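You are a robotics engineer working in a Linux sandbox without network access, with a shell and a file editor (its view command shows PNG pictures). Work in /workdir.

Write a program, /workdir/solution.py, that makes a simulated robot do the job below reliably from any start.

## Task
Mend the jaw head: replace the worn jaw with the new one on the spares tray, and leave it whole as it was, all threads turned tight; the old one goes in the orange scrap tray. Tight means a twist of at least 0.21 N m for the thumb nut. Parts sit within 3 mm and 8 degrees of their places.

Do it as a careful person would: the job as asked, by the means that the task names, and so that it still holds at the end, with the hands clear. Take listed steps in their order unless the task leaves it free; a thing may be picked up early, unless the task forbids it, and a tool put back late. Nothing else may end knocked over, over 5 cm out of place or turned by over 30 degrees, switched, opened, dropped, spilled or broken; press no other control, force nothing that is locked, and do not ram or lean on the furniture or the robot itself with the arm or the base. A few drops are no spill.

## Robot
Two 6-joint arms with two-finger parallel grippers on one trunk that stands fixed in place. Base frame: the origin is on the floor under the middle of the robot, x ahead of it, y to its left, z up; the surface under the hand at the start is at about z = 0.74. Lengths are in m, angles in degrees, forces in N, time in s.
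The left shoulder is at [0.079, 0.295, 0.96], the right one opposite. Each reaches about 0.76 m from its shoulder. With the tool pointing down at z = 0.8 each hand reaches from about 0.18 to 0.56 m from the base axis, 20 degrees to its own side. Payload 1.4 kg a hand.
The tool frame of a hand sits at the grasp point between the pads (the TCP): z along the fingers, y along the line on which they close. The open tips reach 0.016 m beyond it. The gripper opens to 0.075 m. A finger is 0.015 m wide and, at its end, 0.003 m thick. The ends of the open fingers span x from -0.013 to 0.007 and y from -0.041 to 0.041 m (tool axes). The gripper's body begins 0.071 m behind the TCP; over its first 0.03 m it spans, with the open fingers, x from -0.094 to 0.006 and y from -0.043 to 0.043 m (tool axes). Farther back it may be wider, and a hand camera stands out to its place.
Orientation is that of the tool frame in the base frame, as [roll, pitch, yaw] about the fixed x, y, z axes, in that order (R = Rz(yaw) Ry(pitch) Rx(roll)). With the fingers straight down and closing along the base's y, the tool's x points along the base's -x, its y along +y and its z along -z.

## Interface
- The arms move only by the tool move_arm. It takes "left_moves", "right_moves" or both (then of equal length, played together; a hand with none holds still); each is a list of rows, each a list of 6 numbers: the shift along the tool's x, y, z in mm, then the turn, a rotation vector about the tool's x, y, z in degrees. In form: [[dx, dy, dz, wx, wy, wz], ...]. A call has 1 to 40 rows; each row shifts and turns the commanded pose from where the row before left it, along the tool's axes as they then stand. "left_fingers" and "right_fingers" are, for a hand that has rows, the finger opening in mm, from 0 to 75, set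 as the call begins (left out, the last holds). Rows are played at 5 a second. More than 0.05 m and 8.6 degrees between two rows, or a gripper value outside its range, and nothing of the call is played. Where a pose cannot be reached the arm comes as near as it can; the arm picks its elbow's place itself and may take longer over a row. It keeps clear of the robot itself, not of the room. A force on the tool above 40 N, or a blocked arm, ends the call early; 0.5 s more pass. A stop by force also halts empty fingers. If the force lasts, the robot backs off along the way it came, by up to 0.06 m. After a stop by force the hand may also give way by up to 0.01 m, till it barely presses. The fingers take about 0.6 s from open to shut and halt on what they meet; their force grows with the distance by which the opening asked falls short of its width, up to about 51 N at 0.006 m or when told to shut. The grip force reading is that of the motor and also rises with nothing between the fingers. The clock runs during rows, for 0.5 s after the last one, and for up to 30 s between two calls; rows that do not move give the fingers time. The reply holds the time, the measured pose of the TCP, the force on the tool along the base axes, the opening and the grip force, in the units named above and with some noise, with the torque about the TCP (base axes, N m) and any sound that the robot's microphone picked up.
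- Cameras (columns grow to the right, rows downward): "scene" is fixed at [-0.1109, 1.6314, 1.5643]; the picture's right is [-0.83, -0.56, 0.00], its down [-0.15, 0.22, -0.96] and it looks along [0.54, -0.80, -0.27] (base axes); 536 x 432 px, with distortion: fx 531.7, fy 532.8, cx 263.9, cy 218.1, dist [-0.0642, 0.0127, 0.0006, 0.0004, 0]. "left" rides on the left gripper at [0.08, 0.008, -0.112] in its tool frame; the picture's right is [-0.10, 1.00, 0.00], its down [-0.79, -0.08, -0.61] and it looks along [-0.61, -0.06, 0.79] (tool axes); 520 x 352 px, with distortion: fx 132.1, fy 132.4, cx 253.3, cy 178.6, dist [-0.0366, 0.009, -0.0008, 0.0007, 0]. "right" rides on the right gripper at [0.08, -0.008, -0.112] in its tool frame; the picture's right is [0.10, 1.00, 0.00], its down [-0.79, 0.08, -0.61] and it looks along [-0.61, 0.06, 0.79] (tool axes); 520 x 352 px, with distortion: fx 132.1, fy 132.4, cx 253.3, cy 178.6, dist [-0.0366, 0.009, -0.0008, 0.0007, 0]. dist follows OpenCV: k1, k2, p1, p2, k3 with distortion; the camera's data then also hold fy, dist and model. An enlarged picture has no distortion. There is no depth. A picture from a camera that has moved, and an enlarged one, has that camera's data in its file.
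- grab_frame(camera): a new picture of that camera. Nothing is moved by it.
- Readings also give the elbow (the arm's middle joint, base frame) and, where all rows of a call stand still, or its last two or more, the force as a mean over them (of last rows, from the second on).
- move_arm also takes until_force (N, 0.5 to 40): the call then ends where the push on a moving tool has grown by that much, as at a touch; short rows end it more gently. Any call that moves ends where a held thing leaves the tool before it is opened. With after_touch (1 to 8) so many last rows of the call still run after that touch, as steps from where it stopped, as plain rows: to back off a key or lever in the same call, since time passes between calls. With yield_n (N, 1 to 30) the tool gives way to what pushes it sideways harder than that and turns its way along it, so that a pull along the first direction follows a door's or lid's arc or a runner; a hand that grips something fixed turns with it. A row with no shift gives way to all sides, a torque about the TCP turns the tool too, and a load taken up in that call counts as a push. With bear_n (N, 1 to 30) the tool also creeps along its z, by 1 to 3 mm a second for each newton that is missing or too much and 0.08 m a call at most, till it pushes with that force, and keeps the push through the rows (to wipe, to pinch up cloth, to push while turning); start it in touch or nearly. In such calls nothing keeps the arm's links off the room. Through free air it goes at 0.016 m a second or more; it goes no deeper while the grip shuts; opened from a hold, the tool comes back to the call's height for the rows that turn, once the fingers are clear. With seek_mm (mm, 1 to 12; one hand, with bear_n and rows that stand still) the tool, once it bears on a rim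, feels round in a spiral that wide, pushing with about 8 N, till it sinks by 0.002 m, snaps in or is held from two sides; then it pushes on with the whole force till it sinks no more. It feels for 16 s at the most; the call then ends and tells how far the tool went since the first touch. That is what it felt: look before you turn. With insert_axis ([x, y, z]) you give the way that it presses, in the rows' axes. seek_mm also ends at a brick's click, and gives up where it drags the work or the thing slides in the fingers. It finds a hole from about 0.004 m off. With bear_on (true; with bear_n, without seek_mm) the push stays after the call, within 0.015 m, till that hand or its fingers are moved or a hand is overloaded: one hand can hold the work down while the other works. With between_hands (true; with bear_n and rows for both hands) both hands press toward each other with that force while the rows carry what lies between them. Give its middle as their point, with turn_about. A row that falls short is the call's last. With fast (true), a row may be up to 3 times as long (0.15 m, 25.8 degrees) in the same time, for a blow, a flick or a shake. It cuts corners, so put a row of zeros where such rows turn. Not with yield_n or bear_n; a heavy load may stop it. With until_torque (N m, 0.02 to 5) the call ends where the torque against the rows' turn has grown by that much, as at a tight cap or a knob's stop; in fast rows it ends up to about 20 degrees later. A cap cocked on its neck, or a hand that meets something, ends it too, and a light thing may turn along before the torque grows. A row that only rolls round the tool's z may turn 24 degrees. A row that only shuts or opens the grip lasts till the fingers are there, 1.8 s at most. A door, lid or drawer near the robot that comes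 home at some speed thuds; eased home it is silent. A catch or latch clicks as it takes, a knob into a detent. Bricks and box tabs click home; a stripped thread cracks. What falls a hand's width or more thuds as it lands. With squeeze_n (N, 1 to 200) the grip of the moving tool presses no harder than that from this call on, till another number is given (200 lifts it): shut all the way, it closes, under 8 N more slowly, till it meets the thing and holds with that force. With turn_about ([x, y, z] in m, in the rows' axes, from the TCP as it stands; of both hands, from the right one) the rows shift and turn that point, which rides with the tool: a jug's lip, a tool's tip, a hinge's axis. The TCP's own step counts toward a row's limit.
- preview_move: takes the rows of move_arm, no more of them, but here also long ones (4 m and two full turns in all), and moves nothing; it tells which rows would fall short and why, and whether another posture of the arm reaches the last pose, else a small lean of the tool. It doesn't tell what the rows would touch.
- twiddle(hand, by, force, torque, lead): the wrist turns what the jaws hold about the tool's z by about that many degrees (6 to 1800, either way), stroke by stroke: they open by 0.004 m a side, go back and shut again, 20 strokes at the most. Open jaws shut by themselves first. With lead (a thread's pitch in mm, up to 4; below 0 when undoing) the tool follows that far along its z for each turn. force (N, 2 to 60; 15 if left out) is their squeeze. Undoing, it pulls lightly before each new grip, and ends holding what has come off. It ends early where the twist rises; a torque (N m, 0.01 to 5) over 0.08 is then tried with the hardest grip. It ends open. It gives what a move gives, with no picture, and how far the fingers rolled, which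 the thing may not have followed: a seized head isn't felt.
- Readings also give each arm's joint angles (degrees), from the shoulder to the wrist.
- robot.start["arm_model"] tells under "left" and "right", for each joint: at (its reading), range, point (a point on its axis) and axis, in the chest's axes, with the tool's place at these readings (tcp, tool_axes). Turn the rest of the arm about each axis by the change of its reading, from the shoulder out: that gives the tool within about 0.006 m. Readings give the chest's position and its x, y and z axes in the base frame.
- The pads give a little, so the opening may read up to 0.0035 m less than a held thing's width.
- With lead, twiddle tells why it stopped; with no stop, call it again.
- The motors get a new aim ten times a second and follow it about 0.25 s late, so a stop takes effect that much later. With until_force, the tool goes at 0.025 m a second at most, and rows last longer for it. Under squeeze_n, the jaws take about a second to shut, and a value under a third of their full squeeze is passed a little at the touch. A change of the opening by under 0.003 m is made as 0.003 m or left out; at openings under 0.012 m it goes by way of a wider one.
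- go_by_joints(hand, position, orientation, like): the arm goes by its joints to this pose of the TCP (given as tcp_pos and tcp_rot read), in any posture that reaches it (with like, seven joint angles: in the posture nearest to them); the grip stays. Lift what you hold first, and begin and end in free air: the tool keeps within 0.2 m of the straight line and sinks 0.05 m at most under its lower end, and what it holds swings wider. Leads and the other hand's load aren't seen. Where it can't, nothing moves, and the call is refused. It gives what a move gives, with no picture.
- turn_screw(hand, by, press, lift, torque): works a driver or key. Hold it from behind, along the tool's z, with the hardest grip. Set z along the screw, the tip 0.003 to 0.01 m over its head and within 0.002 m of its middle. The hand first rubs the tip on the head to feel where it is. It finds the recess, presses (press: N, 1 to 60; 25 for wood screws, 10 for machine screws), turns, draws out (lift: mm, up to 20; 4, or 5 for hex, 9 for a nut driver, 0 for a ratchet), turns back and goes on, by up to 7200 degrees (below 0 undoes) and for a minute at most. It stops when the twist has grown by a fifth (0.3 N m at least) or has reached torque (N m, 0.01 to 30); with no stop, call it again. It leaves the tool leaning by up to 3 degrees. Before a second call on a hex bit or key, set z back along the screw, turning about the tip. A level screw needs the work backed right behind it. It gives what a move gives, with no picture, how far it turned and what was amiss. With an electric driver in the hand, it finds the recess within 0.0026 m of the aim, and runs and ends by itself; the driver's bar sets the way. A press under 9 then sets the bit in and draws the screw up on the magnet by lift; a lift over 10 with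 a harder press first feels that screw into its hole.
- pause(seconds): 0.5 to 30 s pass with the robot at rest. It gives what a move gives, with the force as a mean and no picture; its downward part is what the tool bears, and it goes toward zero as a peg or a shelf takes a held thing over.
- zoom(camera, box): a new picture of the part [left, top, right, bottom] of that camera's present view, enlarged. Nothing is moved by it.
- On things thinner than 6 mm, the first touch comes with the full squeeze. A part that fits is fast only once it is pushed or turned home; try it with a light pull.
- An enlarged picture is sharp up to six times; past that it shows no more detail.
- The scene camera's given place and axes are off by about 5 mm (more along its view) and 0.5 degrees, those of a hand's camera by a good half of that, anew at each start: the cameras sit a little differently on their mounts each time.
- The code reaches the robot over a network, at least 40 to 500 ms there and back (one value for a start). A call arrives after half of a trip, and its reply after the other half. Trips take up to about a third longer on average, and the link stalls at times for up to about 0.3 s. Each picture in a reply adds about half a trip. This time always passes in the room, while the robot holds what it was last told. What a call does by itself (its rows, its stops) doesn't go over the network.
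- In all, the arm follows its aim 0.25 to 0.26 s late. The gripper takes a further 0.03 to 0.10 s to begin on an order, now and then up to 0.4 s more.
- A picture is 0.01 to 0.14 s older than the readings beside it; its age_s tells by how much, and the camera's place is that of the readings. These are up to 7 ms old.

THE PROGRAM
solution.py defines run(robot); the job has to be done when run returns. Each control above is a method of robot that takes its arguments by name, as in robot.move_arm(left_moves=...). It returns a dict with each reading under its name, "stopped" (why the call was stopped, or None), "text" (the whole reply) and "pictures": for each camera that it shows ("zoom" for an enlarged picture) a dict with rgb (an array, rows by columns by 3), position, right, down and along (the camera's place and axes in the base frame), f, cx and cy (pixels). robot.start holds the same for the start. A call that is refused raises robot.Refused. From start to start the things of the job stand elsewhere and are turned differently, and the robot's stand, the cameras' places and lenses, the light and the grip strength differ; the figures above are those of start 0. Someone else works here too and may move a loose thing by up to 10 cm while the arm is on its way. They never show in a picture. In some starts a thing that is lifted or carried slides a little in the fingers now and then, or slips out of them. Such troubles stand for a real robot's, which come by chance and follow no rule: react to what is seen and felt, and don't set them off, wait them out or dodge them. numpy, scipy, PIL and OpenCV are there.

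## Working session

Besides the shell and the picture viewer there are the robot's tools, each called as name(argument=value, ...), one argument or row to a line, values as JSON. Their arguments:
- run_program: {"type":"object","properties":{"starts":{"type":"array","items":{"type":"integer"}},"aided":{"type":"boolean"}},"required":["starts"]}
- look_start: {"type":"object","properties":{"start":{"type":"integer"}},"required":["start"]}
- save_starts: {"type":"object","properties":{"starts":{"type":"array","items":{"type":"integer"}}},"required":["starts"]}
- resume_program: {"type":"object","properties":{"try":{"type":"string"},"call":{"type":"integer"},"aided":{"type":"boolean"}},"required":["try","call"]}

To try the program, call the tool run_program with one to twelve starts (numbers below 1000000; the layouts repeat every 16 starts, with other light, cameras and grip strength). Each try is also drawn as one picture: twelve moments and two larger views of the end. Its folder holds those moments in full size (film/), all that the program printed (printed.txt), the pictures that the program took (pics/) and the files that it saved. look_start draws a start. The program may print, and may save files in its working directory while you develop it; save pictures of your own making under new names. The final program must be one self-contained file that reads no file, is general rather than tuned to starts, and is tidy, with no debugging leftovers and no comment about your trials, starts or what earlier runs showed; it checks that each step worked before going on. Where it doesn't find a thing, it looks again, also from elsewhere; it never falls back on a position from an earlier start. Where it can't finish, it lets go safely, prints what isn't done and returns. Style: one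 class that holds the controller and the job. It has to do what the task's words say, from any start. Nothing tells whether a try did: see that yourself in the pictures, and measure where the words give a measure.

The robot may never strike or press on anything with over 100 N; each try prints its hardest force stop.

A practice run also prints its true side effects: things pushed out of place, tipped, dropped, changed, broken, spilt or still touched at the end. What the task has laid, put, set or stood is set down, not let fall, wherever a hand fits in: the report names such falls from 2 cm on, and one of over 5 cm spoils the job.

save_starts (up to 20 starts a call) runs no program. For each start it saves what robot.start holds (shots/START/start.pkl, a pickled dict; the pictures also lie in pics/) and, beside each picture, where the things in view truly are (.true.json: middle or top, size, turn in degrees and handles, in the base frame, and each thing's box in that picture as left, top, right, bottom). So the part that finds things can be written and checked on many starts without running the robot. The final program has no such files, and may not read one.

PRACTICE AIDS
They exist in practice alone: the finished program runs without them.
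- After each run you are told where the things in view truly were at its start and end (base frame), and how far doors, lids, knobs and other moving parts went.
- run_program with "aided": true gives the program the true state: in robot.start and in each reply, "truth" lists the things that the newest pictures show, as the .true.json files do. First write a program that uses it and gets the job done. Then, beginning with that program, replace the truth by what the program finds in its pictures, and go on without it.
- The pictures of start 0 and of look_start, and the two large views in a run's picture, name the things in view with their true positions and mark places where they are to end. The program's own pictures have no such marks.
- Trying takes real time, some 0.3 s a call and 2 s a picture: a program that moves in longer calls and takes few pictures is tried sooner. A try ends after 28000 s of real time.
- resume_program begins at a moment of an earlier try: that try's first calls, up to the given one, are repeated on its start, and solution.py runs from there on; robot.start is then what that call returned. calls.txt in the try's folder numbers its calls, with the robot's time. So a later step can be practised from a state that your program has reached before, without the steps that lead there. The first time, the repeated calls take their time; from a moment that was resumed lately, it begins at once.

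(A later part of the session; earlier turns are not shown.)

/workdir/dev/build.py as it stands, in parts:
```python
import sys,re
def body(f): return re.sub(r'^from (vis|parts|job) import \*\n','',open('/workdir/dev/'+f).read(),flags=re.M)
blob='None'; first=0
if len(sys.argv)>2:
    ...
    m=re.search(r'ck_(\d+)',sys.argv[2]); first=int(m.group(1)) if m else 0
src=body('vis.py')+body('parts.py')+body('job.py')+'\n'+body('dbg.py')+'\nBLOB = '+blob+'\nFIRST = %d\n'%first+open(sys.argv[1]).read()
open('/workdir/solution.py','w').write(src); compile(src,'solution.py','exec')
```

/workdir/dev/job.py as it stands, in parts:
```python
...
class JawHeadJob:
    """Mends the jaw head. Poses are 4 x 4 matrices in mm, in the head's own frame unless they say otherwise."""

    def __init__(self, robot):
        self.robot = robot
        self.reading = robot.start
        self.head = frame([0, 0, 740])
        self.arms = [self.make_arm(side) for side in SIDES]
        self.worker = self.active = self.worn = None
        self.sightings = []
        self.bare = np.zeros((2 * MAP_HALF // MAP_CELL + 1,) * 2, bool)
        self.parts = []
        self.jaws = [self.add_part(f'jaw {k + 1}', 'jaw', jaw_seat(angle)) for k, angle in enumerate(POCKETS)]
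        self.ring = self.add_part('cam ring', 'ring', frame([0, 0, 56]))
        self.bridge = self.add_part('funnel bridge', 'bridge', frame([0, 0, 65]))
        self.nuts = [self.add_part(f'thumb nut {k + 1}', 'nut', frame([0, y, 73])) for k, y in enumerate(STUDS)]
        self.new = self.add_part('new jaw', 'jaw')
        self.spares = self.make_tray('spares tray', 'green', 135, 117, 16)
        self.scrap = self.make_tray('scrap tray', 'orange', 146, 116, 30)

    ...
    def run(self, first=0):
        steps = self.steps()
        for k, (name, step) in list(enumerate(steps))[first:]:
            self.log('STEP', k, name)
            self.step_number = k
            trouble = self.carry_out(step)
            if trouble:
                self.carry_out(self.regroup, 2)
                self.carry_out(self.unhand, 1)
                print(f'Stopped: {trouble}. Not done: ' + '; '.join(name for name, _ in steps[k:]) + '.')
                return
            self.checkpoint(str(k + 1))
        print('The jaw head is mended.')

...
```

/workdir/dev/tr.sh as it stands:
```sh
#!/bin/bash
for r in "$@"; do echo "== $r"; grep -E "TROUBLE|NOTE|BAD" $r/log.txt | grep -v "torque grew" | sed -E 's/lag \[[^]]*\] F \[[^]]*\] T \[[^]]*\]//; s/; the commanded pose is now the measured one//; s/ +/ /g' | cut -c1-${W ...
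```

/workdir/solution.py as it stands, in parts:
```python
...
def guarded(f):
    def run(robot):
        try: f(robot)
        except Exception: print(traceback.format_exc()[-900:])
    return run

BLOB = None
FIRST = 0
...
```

run_program(
  starts=[37,38,39,40,41,42,43,44,45,46,47,48],
  aided=true,
)

```text
start 37: the program ran to its end; ended at 2196 s after 802 calls; force stops 0; side effects: none; picture: runs/024_start37/film.png
truly, at the start (base frame, m): jaw middle [0.504, 0.151, 0.781], turned 135.0 degrees; jaw middle [0.483, -0.087, 0.765], turned 15.0 degrees; cam ring middle [0.508, 0.13, 0.812], turned -90.0 degrees; funnel bridge middle [0.525, 0.13, 0.82], turned -90.0 degrees; thumb nut middle [0.525, 0.2, 0.82], turned -90.0 degrees; thumb nut middle [0.525, 0.06, 0.82], turned -90.0 degrees; worn jaw middle [0.504, 0.109, 0.781], turned -135.0 degrees; orange scrap tray top [0.64, -0.17, 0.744], turned -90.0 degrees; spares tray middle [0.487, -0.086, 0.748], turned -75.0 degrees
truly, at the end (base frame, m): jaw middle [0.546, 0.108, 0.781], turned -45.0 degrees; jaw middle [0.504, 0.151, 0.781], turned 135.0 degrees; jaw middle [0.504, 0.109, 0.781], turned -136.0 degrees; cam ring middle [0.509, 0.129, 0.812], turned -90.0 degrees; funnel bridge middle [0.526, 0.129, 0.82], turned -90.0 degrees; thumb nut middle [0.525, 0.2, 0.82], turned -41.0 degrees; thumb nut middle [0.525, 0.06, 0.82], turned 0.0 degrees; worn jaw middle [0.638, -0.169, 0.765], turned -166.0 degrees; orange scrap tray top [0.64, -0.17, 0.744], turned -90.0 degrees; spares tray middle [0.487, -0.086, 0.748], turned -75.0 degrees
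The jaw head is mended.

start 38: the program ran to its end; ended at 1751 s after 699 calls; force stops 0; side effects: none; picture: runs/024_start38/film.png
truly, at the start (base frame, m): jaw middle [0.504, 0.151, 0.781], turned 135.0 degrees; jaw middle [0.394, -0.192, 0.765], turned 19.0 degrees; cam ring middle [0.508, 0.13, 0.812], turned -90.0 degrees; funnel bridge middle [0.525, 0.13, 0.82], turned -90.0 degrees; thumb nut middle [0.525, 0.2, 0.82], turned -90.0 degrees; thumb nut middle [0.525, 0.06, 0.82], turned -90.0 degrees; orange scrap tray top [0.64, -0.17, 0.744], turned -90.0 degrees; spares tray middle [0.397, -0.191, 0.748], turned -71.0 degrees
truly, at the end (base frame, m): jaw middle [0.546, 0.108, 0.781], turned -45.0 degrees; jaw middle [0.547, 0.151, 0.781], turned 45.0 degrees; jaw middle [0.504, 0.151, 0.781], turned 135.0 degrees; jaw middle [0.504, 0.109, 0.781], turned -136.0 degrees; cam ring middle [0.509, 0.129, 0.812], turned -90.0 degrees; funnel bridge middle [0.526, 0.129, 0.82], turned -90.0 degrees; thumb nut middle [0.525, 0.2, 0.82], turned 8.0 degrees; thumb nut middle [0.525, 0.06, 0.82], turned 72.0 degrees; worn jaw middle [0.639, -0.169, 0.765], turned -167.0 degrees; orange scrap tray top [0.64, -0.17, 0.744], turned -90.0 degrees; spares tray middle [0.397, -0.191, 0.748], turned -71.0 degrees
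The jaw head is mended.

start 39: the program ran to its end; ended at 1733 s after 706 calls; force stops 0; side effects: none; picture: runs/024_start39/film.png
truly, at the start (base frame, m): jaw middle [0.504, 0.201, 0.781], turned 135.0 degrees; jaw middle [0.462, -0.107, 0.765], turned 16.0 degrees; cam ring middle [0.508, 0.18, 0.812], turned -90.0 degrees; funnel bridge middle [0.525, 0.18, 0.82], turned -90.0 degrees; thumb nut middle [0.525, 0.25, 0.82], turned -90.0 degrees; thumb nut middle [0.525, 0.11, 0.82], turned -90.0 degrees; worn jaw middle [0.504, 0.159, 0.781], turned -135.0 degrees; orange scrap tray top [0.64, -0.12, 0.744], turned -90.0 degrees; spares tray middle [0.465, -0.106, 0.748], turned -74.0 degrees; scrap tray middle [0.64, -0.12, 0.755], turned -90.0 degrees
truly, at the end (base frame, m): jaw middle [0.546, 0.159, 0.781], turned -45.0 degrees; jaw middle [0.504, 0.201, 0.781], turned 135.0 degrees; jaw middle [0.504, 0.159, 0.781], turned -136.0 degrees; cam ring middle [0.509, 0.18, 0.812], turned -90.0 degrees; funnel bridge middle [0.526, 0.18, 0.82], turned -90.0 degrees; thumb nut middle [0.525, 0.25, 0.82], turned 7.0 degrees; thumb nut middle [0.525, 0.11, 0.82], turned 80.0 degrees; worn jaw middle [0.641, -0.12, 0.765], turned -163.0 degrees; orange scrap tray top [0.64, -0.12, 0.744], turned -90.0 degrees; spares tray middle [0.465, -0.106, 0.748], turned -74.0 degrees
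The jaw head is mended.

start 40: the program ran to its end; ended at 1993 s after 816 calls; force stops 0; side effects: none; picture: runs/024_start40/film.png
truly, at the start (base frame, m): jaw middle [0.546, 0.151, 0.781], turned 45.0 degrees; jaw middle [0.504, 0.151, 0.781], turned 135.0 degrees; jaw middle [0.493, -0.149, 0.765], turned -10.0 degrees; cam ring middle [0.508, 0.13, 0.812], turned -90.0 degrees; funnel bridge middle [0.525, 0.13, 0.82], turned -90.0 degrees; thumb nut middle [0.525, 0.2, 0.82], turned -90.0 degrees; thumb nut middle [0.525, 0.06, 0.82], turned -90.0 degrees; worn jaw middle [0.504, 0.109, 0.781], turned -135.0 degrees; orange scrap tray top [0.64, -0.17, 0.744], turned -90.0 degrees; spares tray middle [0.497, -0.149, 0.748], turned -100.0 degrees
truly, at the end (base frame, m): jaw middle [0.546, 0.108, 0.781], turned -45.0 degrees; jaw middle [0.546, 0.151, 0.781], turned 45.0 degrees; jaw middle [0.504, 0.151, 0.781], turned 135.0 degrees; jaw middle [0.504, 0.108, 0.781], turned -135.0 degrees; cam ring middle [0.508, 0.129, 0.812], turned -90.0 degrees; funnel bridge middle [0.526, 0.129, 0.82], turned -90.0 degrees; thumb nut middle [0.525, 0.2, 0.82], turned -53.0 degrees; thumb nut middle [0.525, 0.06, 0.82], turned -4.0 degrees; worn jaw middle [0.637, -0.172, 0.765], turned -169.0 degrees; orange scrap tray top [0.64, -0.17, 0.744], turned -90.0 degrees; spares tray middle [0.497, -0.149, 0.748], turned -100.0 degrees
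The jaw head is mended.

start 41: the program ran to its end; ended at 2165 s after 781 calls; force stops 0; side effects: none; picture: runs/024_start41/film.png
truly, at the start (base frame, m): jaw middle [0.504, 0.151, 0.781], turned 135.0 degrees; jaw middle [0.452, -0.198, 0.765], turned -30.0 degrees; cam ring middle [0.508, 0.13, 0.812], turned -90.0 degrees; funnel bridge middle [0.525, 0.13, 0.82], turned -90.0 degrees; thumb nut middle [0.525, 0.2, 0.82], turned -90.0 degrees; thumb nut middle [0.525, 0.06, 0.82], turned -90.0 degrees; orange scrap tray top [0.64, -0.17, 0.744], turned -90.0 degrees; spares tray middle [0.455, -0.2, 0.748], turned -120.0 degrees
truly, at the end (base frame, m): jaw middle [0.546, 0.109, 0.781], turned -45.0 degrees; jaw middle [0.546, 0.151, 0.781], turned 45.0 degrees; jaw middle [0.504, 0.151, 0.781], turned 135.0 degrees; jaw middle [0.504, 0.108, 0.781], turned -136.0 degrees; cam ring middle [0.508, 0.13, 0.812], turned -90.0 degrees; funnel bridge middle [0.526, 0.129, 0.82], turned -90.0 degrees; thumb nut middle [0.525, 0.2, 0.82], turned 12.0 degrees; thumb nut middle [0.525, 0.06, 0.82], turned 66.0 degrees; worn jaw middle [0.641, -0.171, 0.765], turned -168.0 degrees; orange scrap tray top [0.64, -0.17, 0.744], turned -90.0 degrees; spares tray middle [0.455, -0.2, 0.748], turned -120.0 degrees
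The jaw head is mended.

start 42: the program ran to its end; ended at 1798 s after 749 calls; force stops 0; side effects: none; picture: runs/024_start42/film.png
truly, at the start (base frame, m): jaw middle [0.504, 0.151, 0.781], turned 135.0 degrees; jaw middle [0.444, -0.111, 0.765], turned -5.0 degrees; cam ring middle [0.508, 0.13, 0.812], turned -90.0 degrees; funnel bridge middle [0.525, 0.13, 0.82], turned -90.0 degrees; thumb nut middle [0.525, 0.2, 0.82], turned -90.0 degrees; thumb nut middle [0.525, 0.06, 0.82], turned -90.0 degrees; worn jaw middle [0.504, 0.109, 0.781], turned -135.0 degrees; orange scrap tray top [0.64, -0.17, 0.744], turned -90.0 degrees; spares tray middle [0.448, -0.112, 0.748], turned -95.0 degrees
truly, at the end (base frame, m): jaw middle [0.546, 0.109, 0.781], turned -45.0 degrees; jaw middle [0.504, 0.151, 0.781], turned 135.0 degrees; jaw middle [0.504, 0.109, 0.781], turned -136.0 degrees; cam ring middle [0.509, 0.13, 0.812], turned -90.0 degrees; funnel bridge middle [0.526, 0.129, 0.82], turned -90.0 degrees; thumb nut middle [0.525, 0.2, 0.82], turned 95.0 degrees; thumb nut middle [0.525, 0.06, 0.82], turned 8.0 degrees; worn jaw middle [0.642, -0.169, 0.765], turned -167.0 degrees; orange scrap tray top [0.64, -0.17, 0.744], turned -90.0 degrees; spares tray middle [0.448, -0.112, 0.748], turned -95.0 degrees
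The jaw head is mended.

start 43: the program ran to its end; ended at 1857 s after 739 calls; force stops 0; side effects: none; picture: runs/024_start43/film.png
truly, at the start (base frame, m): jaw middle [0.504, 0.201, 0.781], turned 135.0 degrees; jaw middle [0.491, -0.105, 0.765], turned 1.0 degrees; cam ring middle [0.508, 0.18, 0.812], turned -90.0 degrees; funnel bridge middle [0.525, 0.18, 0.82], turned -90.0 degrees; thumb nut middle [0.525, 0.25, 0.82], turned -90.0 degrees; orange scrap tray top [0.64, -0.12, 0.744], turned -90.0 degrees; spares tray middle [0.495, -0.105, 0.748], turned -89.0 degrees; scrap tray middle [0.64, -0.12, 0.755], turned -90.0 degrees
truly, at the end (base frame, m): jaw middle [0.546, 0.159, 0.781], turned -45.0 degrees; jaw middle [0.504, 0.201, 0.781], turned 135.0 degrees; jaw middle [0.504, 0.159, 0.781], turned -136.0 degrees; cam ring middle [0.509, 0.18, 0.812], turned -90.0 degrees; funnel bridge middle [0.526, 0.18, 0.82], turned -90.0 degrees; thumb nut middle [0.525, 0.25, 0.82], turned -42.0 degrees; thumb nut middle [0.525, 0.11, 0.82], turned 78.0 degrees; worn jaw middle [0.641, -0.121, 0.765], turned -163.0 degrees; orange scrap tray top [0.64, -0.12, 0.744], turned -90.0 degrees; spares tray middle [0.495, -0.105, 0.748], turned -89.0 degrees
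The jaw head is mended.

start 44: the program ran to its end; ended at 2021 s after 829 calls; force stops 0; side effects: none; picture: runs/024_start44/film.png
truly, at the start (base frame, m): jaw middle [0.546, 0.151, 0.781], turned 45.0 degrees; jaw middle [0.504, 0.151, 0.781], turned 135.0 degrees; jaw middle [0.413, -0.185, 0.765], turned 10.0 degrees; cam ring middle [0.508, 0.13, 0.812], turned -90.0 degrees; funnel bridge middle [0.525, 0.13, 0.82], turned -90.0 degrees; thumb nut middle [0.525, 0.2, 0.82], turned -90.0 degrees; thumb nut middle [0.525, 0.06, 0.82], turned -90.0 degrees; worn jaw middle [0.504, 0.109, 0.781], turned -135.0 degrees; orange scrap tray top [0.64, -0.17, 0.744], turned -90.0 degrees; spares tray middle [0.417, -0.184, 0.748], turned -80.0 degrees
truly, at the end (base frame, m): jaw middle [0.546, 0.109, 0.781], turned -45.0 degrees; jaw middle [0.546, 0.151, 0.781], turned 45.0 degrees; jaw middle [0.504, 0.151, 0.781], turned 135.0 degrees; jaw middle [0.504, 0.109, 0.781], turned -136.0 degrees; cam ring middle [0.508, 0.13, 0.812], turned -90.0 degrees; funnel bridge middle [0.526, 0.13, 0.82], turned -90.0 degrees; thumb nut middle [0.525, 0.2, 0.82], turned 10.0 degrees; thumb nut middle [0.525, 0.06, 0.82], turned 75.0 degrees; worn jaw middle [0.64, -0.168, 0.765], turned -166.0 degrees; orange scrap tray top [0.64, -0.17, 0.744], turned -90.0 degrees; spares tray middle [0.417, -0.184, 0.748], turned -80.0 degrees
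The jaw head is mended.

start 45: the program ran to its end; ended at 1830 s after 773 calls; force stops 0; side effects: none; picture: runs/024_start45/film.png
truly, at the start (base frame, m): jaw middle [0.546, 0.151, 0.781], turned 45.0 degrees; jaw middle [0.504, 0.151, 0.781], turned 135.0 degrees; jaw middle [0.448, -0.175, 0.765], turned -2.0 degrees; cam ring middle [0.508, 0.13, 0.812], turned -90.0 degrees; funnel bridge middle [0.525, 0.13, 0.82], turned -90.0 degrees; thumb nut middle [0.525, 0.2, 0.82], turned -90.0 degrees; thumb nut middle [0.525, 0.06, 0.82], turned -90.0 degrees; worn jaw middle [0.504, 0.109, 0.781], turned -135.0 degrees; orange scrap tray top [0.64, -0.17, 0.744], turned -90.0 degrees; spares tray middle [0.452, -0.175, 0.748], turned -92.0 degrees
truly, at the end (base frame, m): jaw middle [0.546, 0.109, 0.781], turned -45.0 degrees; jaw middle [0.547, 0.151, 0.781], turned 45.0 degrees; jaw middle [0.504, 0.151, 0.781], turned 135.0 degrees; jaw middle [0.504, 0.109, 0.781], turned -136.0 degrees; cam ring middle [0.509, 0.13, 0.812], turned -90.0 degrees; funnel bridge middle [0.526, 0.129, 0.82], turned -90.0 degrees; thumb nut middle [0.525, 0.2, 0.82], turned 5.0 degrees; thumb nut middle [0.525, 0.06, 0.82], turned 73.0 degrees; worn jaw middle [0.633, -0.169, 0.765], turned -166.0 degrees; orange scrap tray top [0.64, -0.17, 0.744], turned -90.0 degrees; spares tray middle [0.452, -0.175, 0.748], turned -92.0 degrees
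The jaw head is mended.

start 46: the program ran to its end; ended at 1862 s after 767 calls; force stops 0; side effects: none; picture: runs/024_start46/film.png
truly, at the start (base frame, m): jaw middle [0.504, 0.151, 0.781], turned 135.0 degrees; jaw middle [0.463, -0.069, 0.765], turned -5.0 degrees; cam ring middle [0.508, 0.13, 0.812], turned -90.0 degrees; funnel bridge middle [0.525, 0.13, 0.82], turned -90.0 degrees; thumb nut middle [0.525, 0.2, 0.82], turned -90.0 degrees; thumb nut middle [0.525, 0.06, 0.82], turned -90.0 degrees; worn jaw middle [0.504, 0.109, 0.781], turned -135.0 degrees; orange scrap tray top [0.64, -0.17, 0.744], turned -90.0 degrees; spares tray middle [0.467, -0.069, 0.748], turned -95.0 degrees
truly, at the end (base frame, m): jaw middle [0.546, 0.109, 0.781], turned -45.0 degrees; jaw middle [0.547, 0.151, 0.781], turned 45.0 degrees; jaw middle [0.504, 0.151, 0.781], turned 135.0 degrees; jaw middle [0.504, 0.109, 0.781], turned -136.0 degrees; cam ring middle [0.509, 0.13, 0.812], turned -90.0 degrees; funnel bridge middle [0.526, 0.13, 0.82], turned -90.0 degrees; thumb nut middle [0.525, 0.2, 0.82], turned -42.0 degrees; thumb nut middle [0.525, 0.06, 0.82], turned -1.0 degrees; worn jaw middle [0.643, -0.173, 0.765], turned -166.0 degrees; orange scrap tray top [0.64, -0.17, 0.744], turned -90.0 degrees; spares tray middle [0.467, -0.069, 0.748], turned -95.0 degrees
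The jaw head is mended.

start 47: the program ran to its end; ended at 1842 s after 698 calls; force stops 0; side effects: none; picture: runs/024_start47/film.png
truly, at the start (base frame, m): jaw middle [0.504, 0.151, 0.781], turned 135.0 degrees; jaw middle [0.435, -0.19, 0.765], turned 38.0 degrees; cam ring middle [0.508, 0.13, 0.812], turned -90.0 degrees; funnel bridge middle [0.525, 0.13, 0.82], turned -90.0 degrees; thumb nut middle [0.525, 0.2, 0.82], turned -90.0 degrees; thumb nut middle [0.525, 0.06, 0.82], turned -90.0 degrees; worn jaw middle [0.504, 0.109, 0.781], turned -135.0 degrees; orange scrap tray top [0.64, -0.17, 0.744], turned -90.0 degrees; spares tray middle [0.438, -0.187, 0.748], turned -52.0 degrees; leaflet middle [0.756, 0.189, 0.873], turned -87.0 degrees
truly, at the end (base frame, m): jaw middle [0.546, 0.108, 0.781], turned -45.0 degrees; jaw middle [0.504, 0.151, 0.781], turned 135.0 degrees; jaw middle [0.504, 0.109, 0.781], turned -136.0 degrees; cam ring middle [0.508, 0.13, 0.812], turned -90.0 degrees; funnel bridge middle [0.526, 0.13, 0.82], turned -90.0 degrees; thumb nut middle [0.525, 0.2, 0.82], turned 10.0 degrees; thumb nut middle [0.525, 0.06, 0.82], turned 73.0 degrees; worn jaw middle [0.642, -0.172, 0.765], turned -167.0 degrees; orange scrap tray top [0.64, -0.17, 0.744], turned -90.0 degrees; spares tray middle [0.438, -0.187, 0.748], turned -52.0 degrees
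The jaw head is mended.

start 48: the program ran to its end; ended at 1691 s after 671 calls; force stops 0; side effects: none; picture: runs/024_start48/film.png
truly, at the start (base frame, m): jaw middle [0.504, 0.201, 0.781], turned 135.0 degrees; jaw middle [0.466, -0.165, 0.765], turned -14.0 degrees; cam ring middle [0.508, 0.18, 0.812], turned -90.0 degrees; funnel bridge middle [0.525, 0.18, 0.82], turned -90.0 degrees; thumb nut middle [0.525, 0.25, 0.82], turned -90.0 degrees; thumb nut middle [0.525, 0.11, 0.82], turned -90.0 degrees; worn jaw middle [0.504, 0.159, 0.781], turned -135.0 degrees; orange scrap tray top [0.64, -0.12, 0.744], turned -90.0 degrees; spares tray middle [0.47, -0.166, 0.748], turned -104.0 degrees
truly, at the end (base frame, m): jaw middle [0.546, 0.159, 0.781], turned -45.0 degrees; jaw middle [0.504, 0.201, 0.781], turned 135.0 degrees; jaw middle [0.504, 0.158, 0.781], turned -136.0 degrees; cam ring middle [0.508, 0.18, 0.812], turned -90.0 degrees; funnel bridge middle [0.526, 0.179, 0.82], turned -90.0 degrees; thumb nut middle [0.525, 0.25, 0.82], turned 4.0 degrees; thumb nut middle [0.525, 0.11, 0.82], turned 40.0 degrees; worn jaw middle [0.631, -0.112, 0.765], turned -137.0 degrees; orange scrap tray top [0.64, -0.12, 0.744], turned -90.0 degrees; spares tray middle [0.47, -0.166, 0.748], turned -104.0 degrees
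The jaw head is mended.
```

```bash
cd /workdir && cp dev/job.py dev/job_024.py; W=150 dev/tr.sh runs/024_start*; grep -h " tighten " runs/024_start*/log.txt | sed -E 's/ +/ /g' | awk '{print substr($0,1,220)}' | head -50
```

```text
== runs/024_start37
== runs/024_start38
 917.8 TROUBLE the cam ring is not where it was
== runs/024_start39
== runs/024_start40
== runs/024_start41
 981.5 NOTE tool [-113.64 -96.79 140.25] gap 0.0 43.0 heard: thud stopped in row 13 (left hand): the held thing left the tool
 981.5 TROUBLE the new jaw slipped out of the fingers
== runs/024_start42
== runs/024_start43
== runs/024_start44
 780.6 NOTE tool [-76.71 302.93 68.92] gap 0.0 36.8 stopped in row 29 (left hand): the held thing left the tool
 780.6 TROUBLE the cam ring slipped out of the fingers
1000.0 TROUBLE the cam ring is not where it was
1106.4 NOTE tool [-147.05 182.03 59.55] gap 0.0 25.3 stopped in row 14 (left hand): the held thing left the tool
1106.4 TROUBLE the funnel bridge slipped out of the fingers
== runs/024_start45
== runs/024_start46
 987.8 TROUBLE the cam ring is not where it was
== runs/024_start47
== runs/024_start48
 636.4 NOTE tool [-116.05 197.01 117.96] gap 0.0 37.9 heard: thud stopped in row 19 (left hand): the held thing left the tool
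 636.4 TROUBLE the funnel bridge slipped out of the fingers
 991.8 NOTE tool [-154.03 -44.95 38.69] gap 0.0 39.2 stopped in row 10 (left hand): the held thing left the tool
 991.8 TROUBLE the thumb nut 1 slipped out of the fingers
1717.7 tighten thumb nut 1 height 73.91 idle [-0.01 0.01 -0.02 0.02 -0.02] twists [0.03 0.04 0.04 0.05 0.04 0.05 0.08 0.05 0.03 0.07 0.04 0.02 0.07 0.05 0.04 0.06 0.05 0.02 0.05 0.04 0.04 0.03 0.11 0.12 0.24 0.4 0.38]
2115.4 tighten thumb nut 2 height 73.37 idle [-0.01 0.01 0.01 -0.01 0. ] twists [0.17 0.21 0.23 0.11 0.24 0.28 0.38 0.44]
2176.8 tighten thumb nut 1 height 73.12 idle [-0.01 0.04 0.01 0.01 0.01] twists [0.22 0.31 0.37 0.27 0.19 0.12 0.25 0.44]
1390.4 tighten thumb nut 1 height 73.28 idle [ 0.01 -0.01 0.01 -0.01 0.02] twists [0.27 0.45]
1689.3 tighten thumb nut 2 height 72.93 idle [ 0.05 0.01 0.02 -0.02 0. ] twists [0.22 0.17 0.18 0.27 0.32 0.39]
1737.0 tighten thumb nut 1 height 73.23 idle [ 0.01 0.07 -0.01 -0.05 0.02] twists [0.12 0.22 0.28 0.35 0.37]
1366.7 tighten thumb nut 1 height 73.05 idle [0.03 0.02 0.02 0.03 0.03] twists [0.22 0.34 0.45]
1673.7 tighten thumb nut 2 height 73.32 idle [-0.01 -0.01 0.01 0.02 0. ] twists [0.19 0.18 0.21 0.27 0.33 0.38]
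1719.3 tighten thumb nut 1 height 72.87 idle [ 0.03 0.02 0.02 -0.01 -0.02] twists [0.19 0.22 0.33 0.4 ]
1595.6 tighten thumb nut 1 height 73.37 idle [-0.01 -0.01 0. 0. 0.02] twists [0.04 0.13 0.18 0.22 0.33 0.37]
1921.5 tighten thumb nut 2 height 73.19 idle [ 0. -0.02 0.01 0.01 0.01] twists [0.21 0.33 0.52]
1978.1 tighten thumb nut 1 height 73.3 idle [ 0.01 0. 0. 0.01 -0.03] twists [0.13 0.2 0.24 0.25 0.22 0.22 0.19 0.23 0.37 0.41]
1778.4 tighten thumb nut 1 height 73.37 idle [0. 0.04 0.02 0.04 0. ] twists [0.22 0.3 0.35 0.4 ]
2091.7 tighten thumb nut 2 height 73.02 idle [0.02 0.01 0.03 0.02 0.01] twists [0.03 0.18 0.22 0.31 0.38]
2149.5 tighten thumb nut 1 height 73.23 idle [-0.01 -0.01 -0.04 0.02 0.02] twists [0.07 0.07 0.18 0.27 0.28 0.36 0.39]
1419.1 tighten thumb nut 1 height 73.75 idle [ 0.03 0.01 0.02 -0.01 -0.01] twists [0.11 0.22 0.33 0.49]
1734.2 tighten thumb nut 2 height 73.42 idle [ 0.02 0.02 -0.01 0.01 -0.01] twists [0.02 0.12 0.26 0.31 0.38]
1783.9 tighten thumb nut 1 height 73.76 idle [0. 0. 0.03 0.02 0. ] twists [0.18 0.09 0.1 0.23 0.35 0.43]
1456.3 tighten thumb nut 1 height 73.2 idle [0.01 0.01 0.03 0. 0.02] twists [0.32 0.46]
1793.8 tighten thumb nut 2 height 73.05 idle [-0.02 0.03 0.01 -0.02 0. ] twists [0.09 0.08 0.13 0.18 0.26 0.35 0.39]
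1842.0 tighten thumb nut 1 height 73.07 idle [ 0.02 0.03 -0.01 0.03 0.01] twists [0.12 0.16 0.26 0.41 0.48]
1589.7 tighten thumb nut 1 height 73.29 idle [ 0.01 -0.02 -0.01 0. 0.01] twists [ 0.04 -0.01 -0.03 -0.06 -0.01 0. -0.03 -0.01 0.01 -0.02 -0.03 -0.01 -0.01 -0.02 -0.01 0.04 0.02 0.01 0.01 0.05 0. -0.02 0.03 0.01 0.03 0. 0
1637.8 tighten thumb nut 1 height 72.99 idle [ 0.04 -0.01 -0.02 -0.01 0.01] twists [-0. 0.04 -0.02 -0.04 -0.02 0.07 0.13 0.2 0.35 0.33 0.41]
1957.0 tighten thumb nut 2 height 72.93 idle [ 0. 0.01 0.01 -0.01 0.02] twists [0.19 0.09 0.19 0.24 0.35 0.4 ]
2004.1 tighten thumb nut 1 height 73.04 idle [ 0.01 -0.01 0.02 -0.02 -0.01] twists [0.17 0.27 0.32 0.42]
1459.7 tighten thumb nut 1 height 73.22 idle [ 0.04 -0.01 0. 0. 0.04] twists [0.23 0.35 0.42]
1763.3 tighten thumb nut 2 height 73.08 idle [0.01 0.02 0. 0. 0.01] twists [0.15 0.17 0.08 0.23 0.25 0.28 0.33 0.46]
1815.9 tighten thumb nut 1 height 73.07 idle [0.07 0.03 0. 0. 0.01] twists [0.22 0.33 0.25 0.34 0.38]
1469.1 tighten thumb nut 1 height 73.33 idle [ 0.04 0. -0.01 0.03 -0.03] twists [0.07 0.14 0.21 0.28 0.37 0.46]
1798.6 tighten thumb nut 2 height 73.12 idle [ 0.01 0.03 0.01 -0.02 0.01] twists [0.07 0.06 0.11 0.12 0.16 0.27 0.31 0.39]
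1848.0 tighten thumb nut 1 height 73.23 idle [0.03 0.01 0.03 0.04 0.01] twists [0.14 0.17 0.12 0.2 0.29 0.35 0.43]
1477.8 tighten thumb nut 1 height 73.22 idle [-0.02 -0.01 0.02 0.02 -0.03] twists [0.28 0.39 0.47]
1777.0 tighten thumb nut 2 height 72.89 idle [0.05 0.01 0.01 0. 0.02] twists [0.18 0.18 0.26 0.29 0.37 0.4 ]
1826.9 tighten thumb nut 1 height 73.11 idle [ 0. 0.01 -0.01 -0.01 0. ] twists [0.21 0.26 0.36 0.42]
1318.5 tighten thumb nut 1 height 73.2 idle [ 0.02 0.03 0.01 0. -0.04] twists [-0. 0.03 0.13 0.21 0.24 0.35 0.38]
1621.0 tighten thumb nut 2 height 73.01 idle [ 0.02 -0.01 0. -0.02 0.02] twists [0.15 0.3 0.35 0.42]
1681.7 tighten thumb nut 1 height 73.07 idle [ 0. 0.01 0.03 -0.01 0.01] twists [0.18 0.24 0.29 0.32 0.29 0.19 0.12 0.22 0.35 0.39]
```

View /workdir/runs/024_start37/film.png

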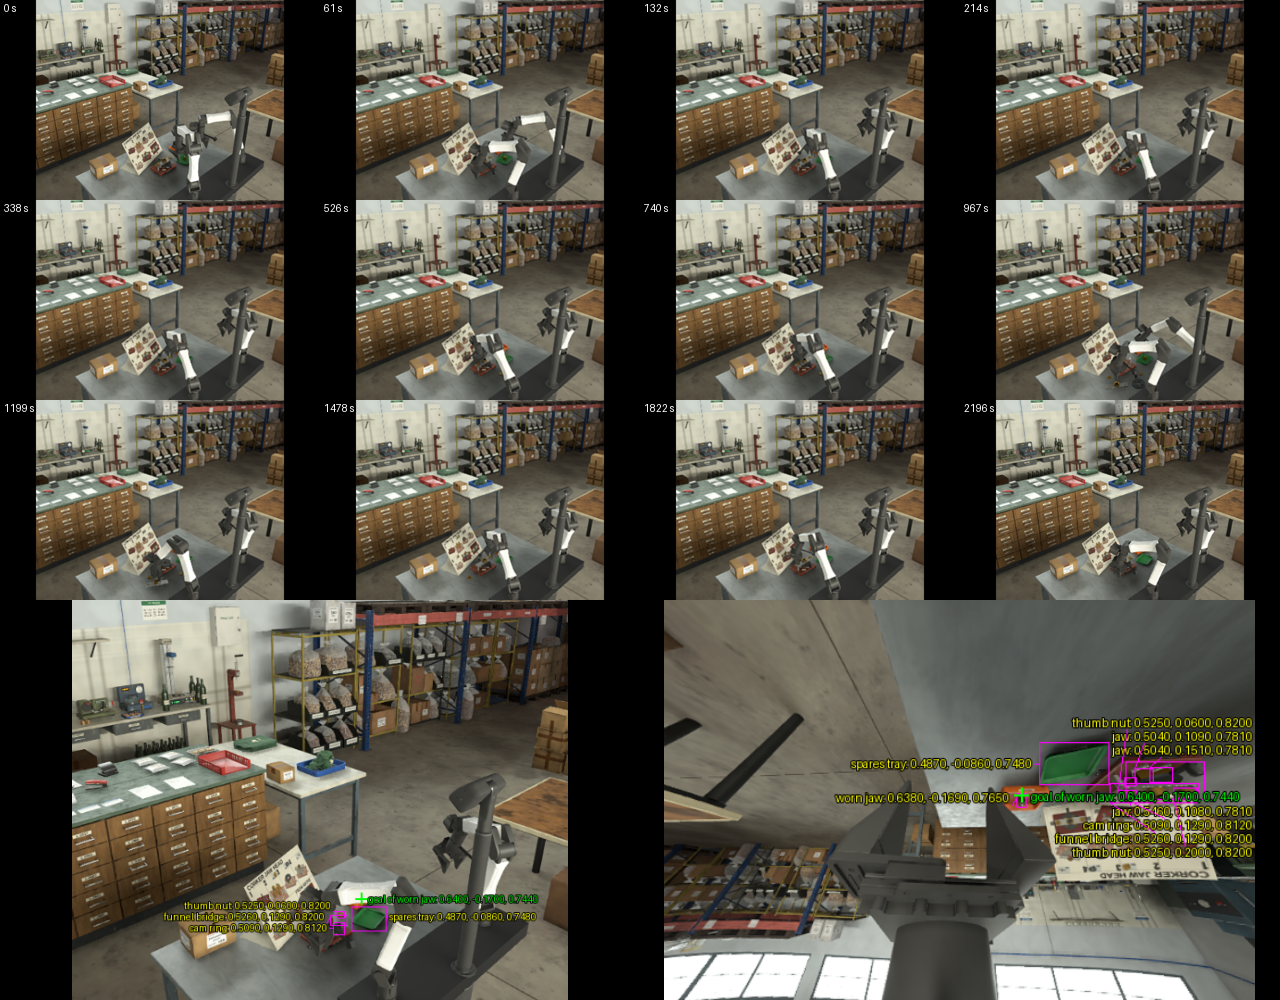

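```bash
cd /workdir && grep -H "TROUBLE" runs/01[489]_*/log.txt runs/02[34]_*/log.txt | sed -E 's/^runs\/([0-9]+_start[0-9]+)\/log.txt: *[0-9.]+ TROUBLE /\1 /' | grep -v crash | awk '{r=$1; $1=""; c[$0]=c[$0] " " r} END{for(k in c) print k " :" c[k]}' | sed 's/_start/:/g' | cut -c1-330 | sort; for r in runs/024_start3[789]; do awk '/STEP 15/,/STEP 16/' $r/log.txt | cut -c1-150; done; python3 -m pyflakes --version; python3 -m pycodestyle --version; head -5 runs/024_start41/calls.txt; grep -n "left the tool" runs/024_start41/*.txt | cut -c1-200; ls runs/024_start41 | grep -v "^d[0-9]\|^ck"
```

```text
 row 17 steps farther than a row can; nothing moved : 023:29
 row 7 steps farther than a row can; nothing moved : 023:29 023:29 023:29
 the cam ring is not where it was : 014:4 018:13 018:15 019:23 024:38 024:44 024:46
 the cam ring slipped out of the fingers : 014:1 019:17 024:44
 the funnel bridge is not where it was : 018:3
 the funnel bridge slipped out of the fingers : 014:1 024:44 024:48
 the head is not in view : 018:12 018:12 018:12 018:12
 the left arm does not reach far enough : 014:1 014:1 014:1 014:1 014:1 014:1 014:1 014:1 014:1
 the left arm was stopped on its way : 014:0 014:1 018:12
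 the new jaw is not where it was : 018:14 023:29
 the new jaw slipped out of the fingers : 014:2 018:1 019:18 019:22 023:29 023:31 023:31 023:34 024:41
 the right arm does not reach far enough : 014:4
 the right arm was stopped on its way : 014:4 019:22 019:22 019:22 019:22 019:22 019:22 019:22 019:22 019:22 019:22 019:22 019:22 019:22 019:22 019:22
 the scrap tray is not where it was : 014:1 014:4 014:4 014:4 014:5 014:5 014:5 014:5 014:5 014:5 014:7 014:7 014:7 014:7 014:7 014:7
 the thumb nut 1 cannot be lined up : 014:1 014:7
 the thumb nut 1 does not catch the thread : 014:5
 the thumb nut 1 is not seen on its stud : 018:10 018:10 019:14
 the thumb nut 1 slipped out of the fingers : 014:0 019:20 024:48
 the thumb nut 2 slipped out of the fingers : 018:15 019:18 019:20 023:34 023:34
 the thumb nut 2 was not found : 019:20
 there is no way to carry the new jaw : 018:1 018:1 018:1 018:1 018:14 018:14 018:14 018:14
 there is no way to carry the thumb nut 2 : 019:20 019:20 019:20 019:20 019:20 019:20 019:20 019:20
2180.3 STEP 15 put the worn jaw in the scrap tray
2188.9 patch spares tray [ -38.76 -221.39    0.      0.      0.    105.26] [137.27 115.43] True
2188.9 patch scrap tray [ 106.5 -304.5    0.     0.     0.    90. ] [142.5 118.5] False
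2188.9    pic d190_scan
2192.0 patch spares tray [ -38.46 -224.63    0.      0.      0.    105.95] [132.95 117.29] True
2192.0 patch scrap tray [ 109.5 -309.     0.     0.     0.    90. ] [139.5 118.5] True
2192.0    pic d191_scan
2192.0 CHECKPOINT 16 call 801 real 2164
2192.0 STEP 16 draw the hands clear
1739.7 STEP 15 put the worn jaw in the scrap tray
1747.8 patch scrap tray [ 106.5 -301.5    0.     0.     0.    90. ] [148.5 112.5] True
1747.8    pic d174_scan
1747.8 CHECKPOINT 16 call 698 real 1674
1747.8 STEP 16 draw the hands clear
1722.1 STEP 15 put the worn jaw in the scrap tray
1729.7 patch spares tray [ -58.86 -287.19    0.      0.      0.    107.1 ] [139.13 118.4 ] True
1729.7 patch scrap tray [ 112.58 -300.97    0.      0.      0.     91.85] [144.75 109.64] True
1729.7    pic d177_scan
1729.7 CHECKPOINT 16 call 705 real 1687
1729.7 STEP 16 draw the hands clear
1 1.7 s move_arm
2 3.9 s move_arm
3 4.2 s grab_frame
4 4.7 s grab_frame
5 5.2 s zoom
runs/024_start41/log.txt:246: 981.5 NOTE tool [-113.64  -96.79  140.25] lag [ 5.98 -4.61  7.08 -1.2  -1.53  0.04] F [0.3, -0.6, 0.0] T [0.03, 0.02, 0.0] gap 0.0 43.0 heard: thud stopped in row 13 (lef
calls.txt
film
film.png
log.txt
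pics
printed.txt
solution.py
python3.13: No module named pyflakes
python3.13: No module named pycodestyle
```

```bash
cd /workdir/dev && cat > final.py <<'E'
"""strips the debug hooks and joins the sources into the final solution.py"""
import ast, re, sys
HOOKS=('log','show','state','noted','traced','checkpoint')
def body(f): return re.sub(r'^from (vis|parts|job) import \*\n','',open('/workdir/dev/'+f).read(),flags=re.M)
src=body('vis.py')+'\n\n'+body('parts.py')+'\n\n'+body('job.py')
lines=src.split('\n'); drop=set()
for n in ast.walk(ast.parse(src)):
    hook=isinstance(n,ast.Expr) and isinstance(n.value,ast.Call) and isinstance(n.value.func,ast.Attribute) and n.value.func.attr in HOOKS and getattr(n.value.func.value,'id','')=='self'
    if hook or isinstance(n,ast.FunctionDef) and n.name in HOOKS: drop|=set(range(n.lineno-1,n.end_lineno))
src='\n'.join(l for i,l in enumerate(lines) if i not in drop).rstrip()+'\n\n\ndef run(robot):\n    JawHeadJob(robot).run()\n'
src=re.sub(r'\n{4,}','\n\n\n',src)
out=sys.argv[1] if len(sys.argv)>1 else '/workdir/solution.py'
open(out,'w').write(src); tree=ast.parse(src)
# lint
names=[n.id for n in ast.walk(tree) if isinstance(n,ast.Name) and isinstance(n.ctx,ast.Load)]+[n.attr for n in ast.walk(tree) if isinstance(n,ast.Attribute)]
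for n in ast.walk(tree):
    if isinstance(n,ast.FunctionDef):
        if n.name not in names and n.name not in('__init__',): print('unused def',n.name)
        loads={m.id for m in ast.walk(n) if isinstance(m,ast.Name) and isinstance(m.ctx,ast.Load)}
        for m in ast.walk(n):
            if isinstance(m,ast.Name) and isinstance(m.ctx,ast.Store) and m.id not in loads and m.id!='_': print('unused local',n.name,m.id)
        for a in n.args.args:
            if a.arg not in loads and a.arg!='self': print('unused arg',n.name,a.arg)
for n in tree.body:
    if isinstance(n,ast.Assign):
        for m in ast.walk(n.targets[0]):
            if isinstance(m,ast.Name) and m.id not in names: print('unused const',m.id)
L=src.split('\n'); print(len(L),'lines; over 130:',sum(len(l)>130 for l in L),'over 120:',sum(len(l)>120 for l in L),'max',max(map(len,L)))
E
python3 final.py /tmp/final.py; awk 'length>130{print FILENAME":"FNR": "length}' vis.py parts.py job.py | wc -l; awk 'length>132{print FNR": "$0}' /tmp/final.py
```

```text
unused local spot count
unused local confirm count
1693 lines; over 130: 30 over 120: 70 max 150
31
431:         edges += [circle(0, y, 9, 20, 16), circle(0, y, 9, 65, 20), circle(0, y, 3.1, 85.3, 10), circle(0, side * 104, 4.7, 7.8, 10),
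439:     edges = [circle(0, 0, 15, 4.5, 32), circle(0, 0, 15, 13.7, 32), circle(0, 0, 4.1, 14, 12), circle(0, 0, 9, 0, 28), circle(0, 0, 4.6, 0, 12)]
503:     jaw=dict(shape=jaw_shape(), colour='brass', period=360, step=15, falls=((90, 0, 0), (-90, 0, 0), (0, 90, 0), (0, -90, 0)), steepest=180,
528:     return [turn(v) @ frame(yaw=a) @ frame(-np.array(part.middle)) for v in lattice(part.steepest, 20) for a in range(0, part.period, 20)]
533:     return [pose @ tipped(np.eye(4), part.middle, [0, a, 0]) @ tipped(np.eye(4), part.middle, [0, 0, b]) for a in (0, 90, 180, 270) for b in (0, 180)]
852:         starts = [arm.mount] + [arm.given_mount @ frame(d) for d in ([3, 0, -4], [-3, 0, 4], [3, 0, 2], [-3, 0, -2], [0, 3, 0], [0, -3, 0])]
895:         x = least_squares(misfit, np.r_[self.head[:3, 3], heading(self.head), self.arms[0].offsets, self.arms[1].offsets], method='lm').x
959:                 if min(self.span(a, pose[:3, 3]) for a in self.arms) < 750 and (whole or not tray.whole and tray.area < area < 20000):
995:         """Poses from which the camera has the table round this point in view; none lies behind the head, where the leaflet stands."""
1009:         for place, views in [(last, slice(0, 2)), *[(p, slice(0, 1)) for p in near], (last, slice(2, 4)), *[(p, slice(1, 2)) for p in places]]:
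1038:             rough += self.fits(pic, view, part.shape, guesses, self.hand_in_view(arm), 36, 3, 8, part.colour, give=(8, 8, 8, 3, 3, 3))
1054:         pic, view, blockers = self.close_up(arm, part, rough, 10 + part.box[1, 1] / 3), inv(self.camera(arm)), self.blockers(arm, part)
1067:                 if share > 0.7 and not any(alike(part, pose, f[0]) for f in kept) and self.is_plausible(part, pose, pic, view, blockers, share):
1083:         shifts, guesses = (lattice(size / 2, size / 10)[:, None] + slides).reshape(-1, 3), [frame(middle) @ T for T in attitudes(part)]
1084:         poses = [view @ T for T in search(small, view, part.shape, guesses, shifts, size / 10, self.hand_in_view(arm), 100, part.colour)]
1087:             return sorted([refine([(picture, part.shape)], T, blockers, reach, np.full(6, 10)) for T in starts], key=merit, reverse=True)
1096:         stands = sorted(self.stands_over(arm, middle), key=lambda T: unit((T @ inv(arm.mount))[:3, 3] - middle) @ unit(eye - middle))
1170:         return next((play for play in (18, 13, 8) if not any_within(points, gripper_solids(width_in(part, grasp) + play) + [CAMERA_HOUSING])), 0)
1173:         """Degrees left to the joints' limits at and above a grasp; less in a tight place, and below 0 where the hand does not fit."""
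1249:         ways = sorted(self.ways(part, sorted(self.arms, key=lambda arm: arm is not self.active), odd=True), key=lambda w: quarters(w[1]))
1254:             spots = self.free_spots(part, lambda p: max(abs(self.span(a, p) - 340) for a in arms) + 0.1 * np.linalg.norm(p - part.pose[:3, 3]),
1267:         turns = [frame(yaw=bearing(self.tool(arm)) - bearing(down @ grasp) + a) @ down for a in sorted(range(-150, 181, 30), key=abs)]
1270:             return np.linalg.norm(p - here) + max(0, self.span(arm, p) - 470) + part.box[1, 1] / 60 * max(0, 600 - self.span(other, p))
1389:         """Lines the held part up over the pose and presses it down with a little shaking, again and again, each time aimed differently."""
1519:             self.move(arm, *[raised(rest @ frame(yaw=-a), -8) @ inv(arm.grip) for a in np.linspace(0, 2 * half, int(half / 3.5) + 1)])
1580:         return [frame(apply(self.scrap.pose, d + [0, 0, TRAY_FLOOR]), out + a + b) for d in shifts for a in (0, 25, -25) for b in (0, 180)]
```

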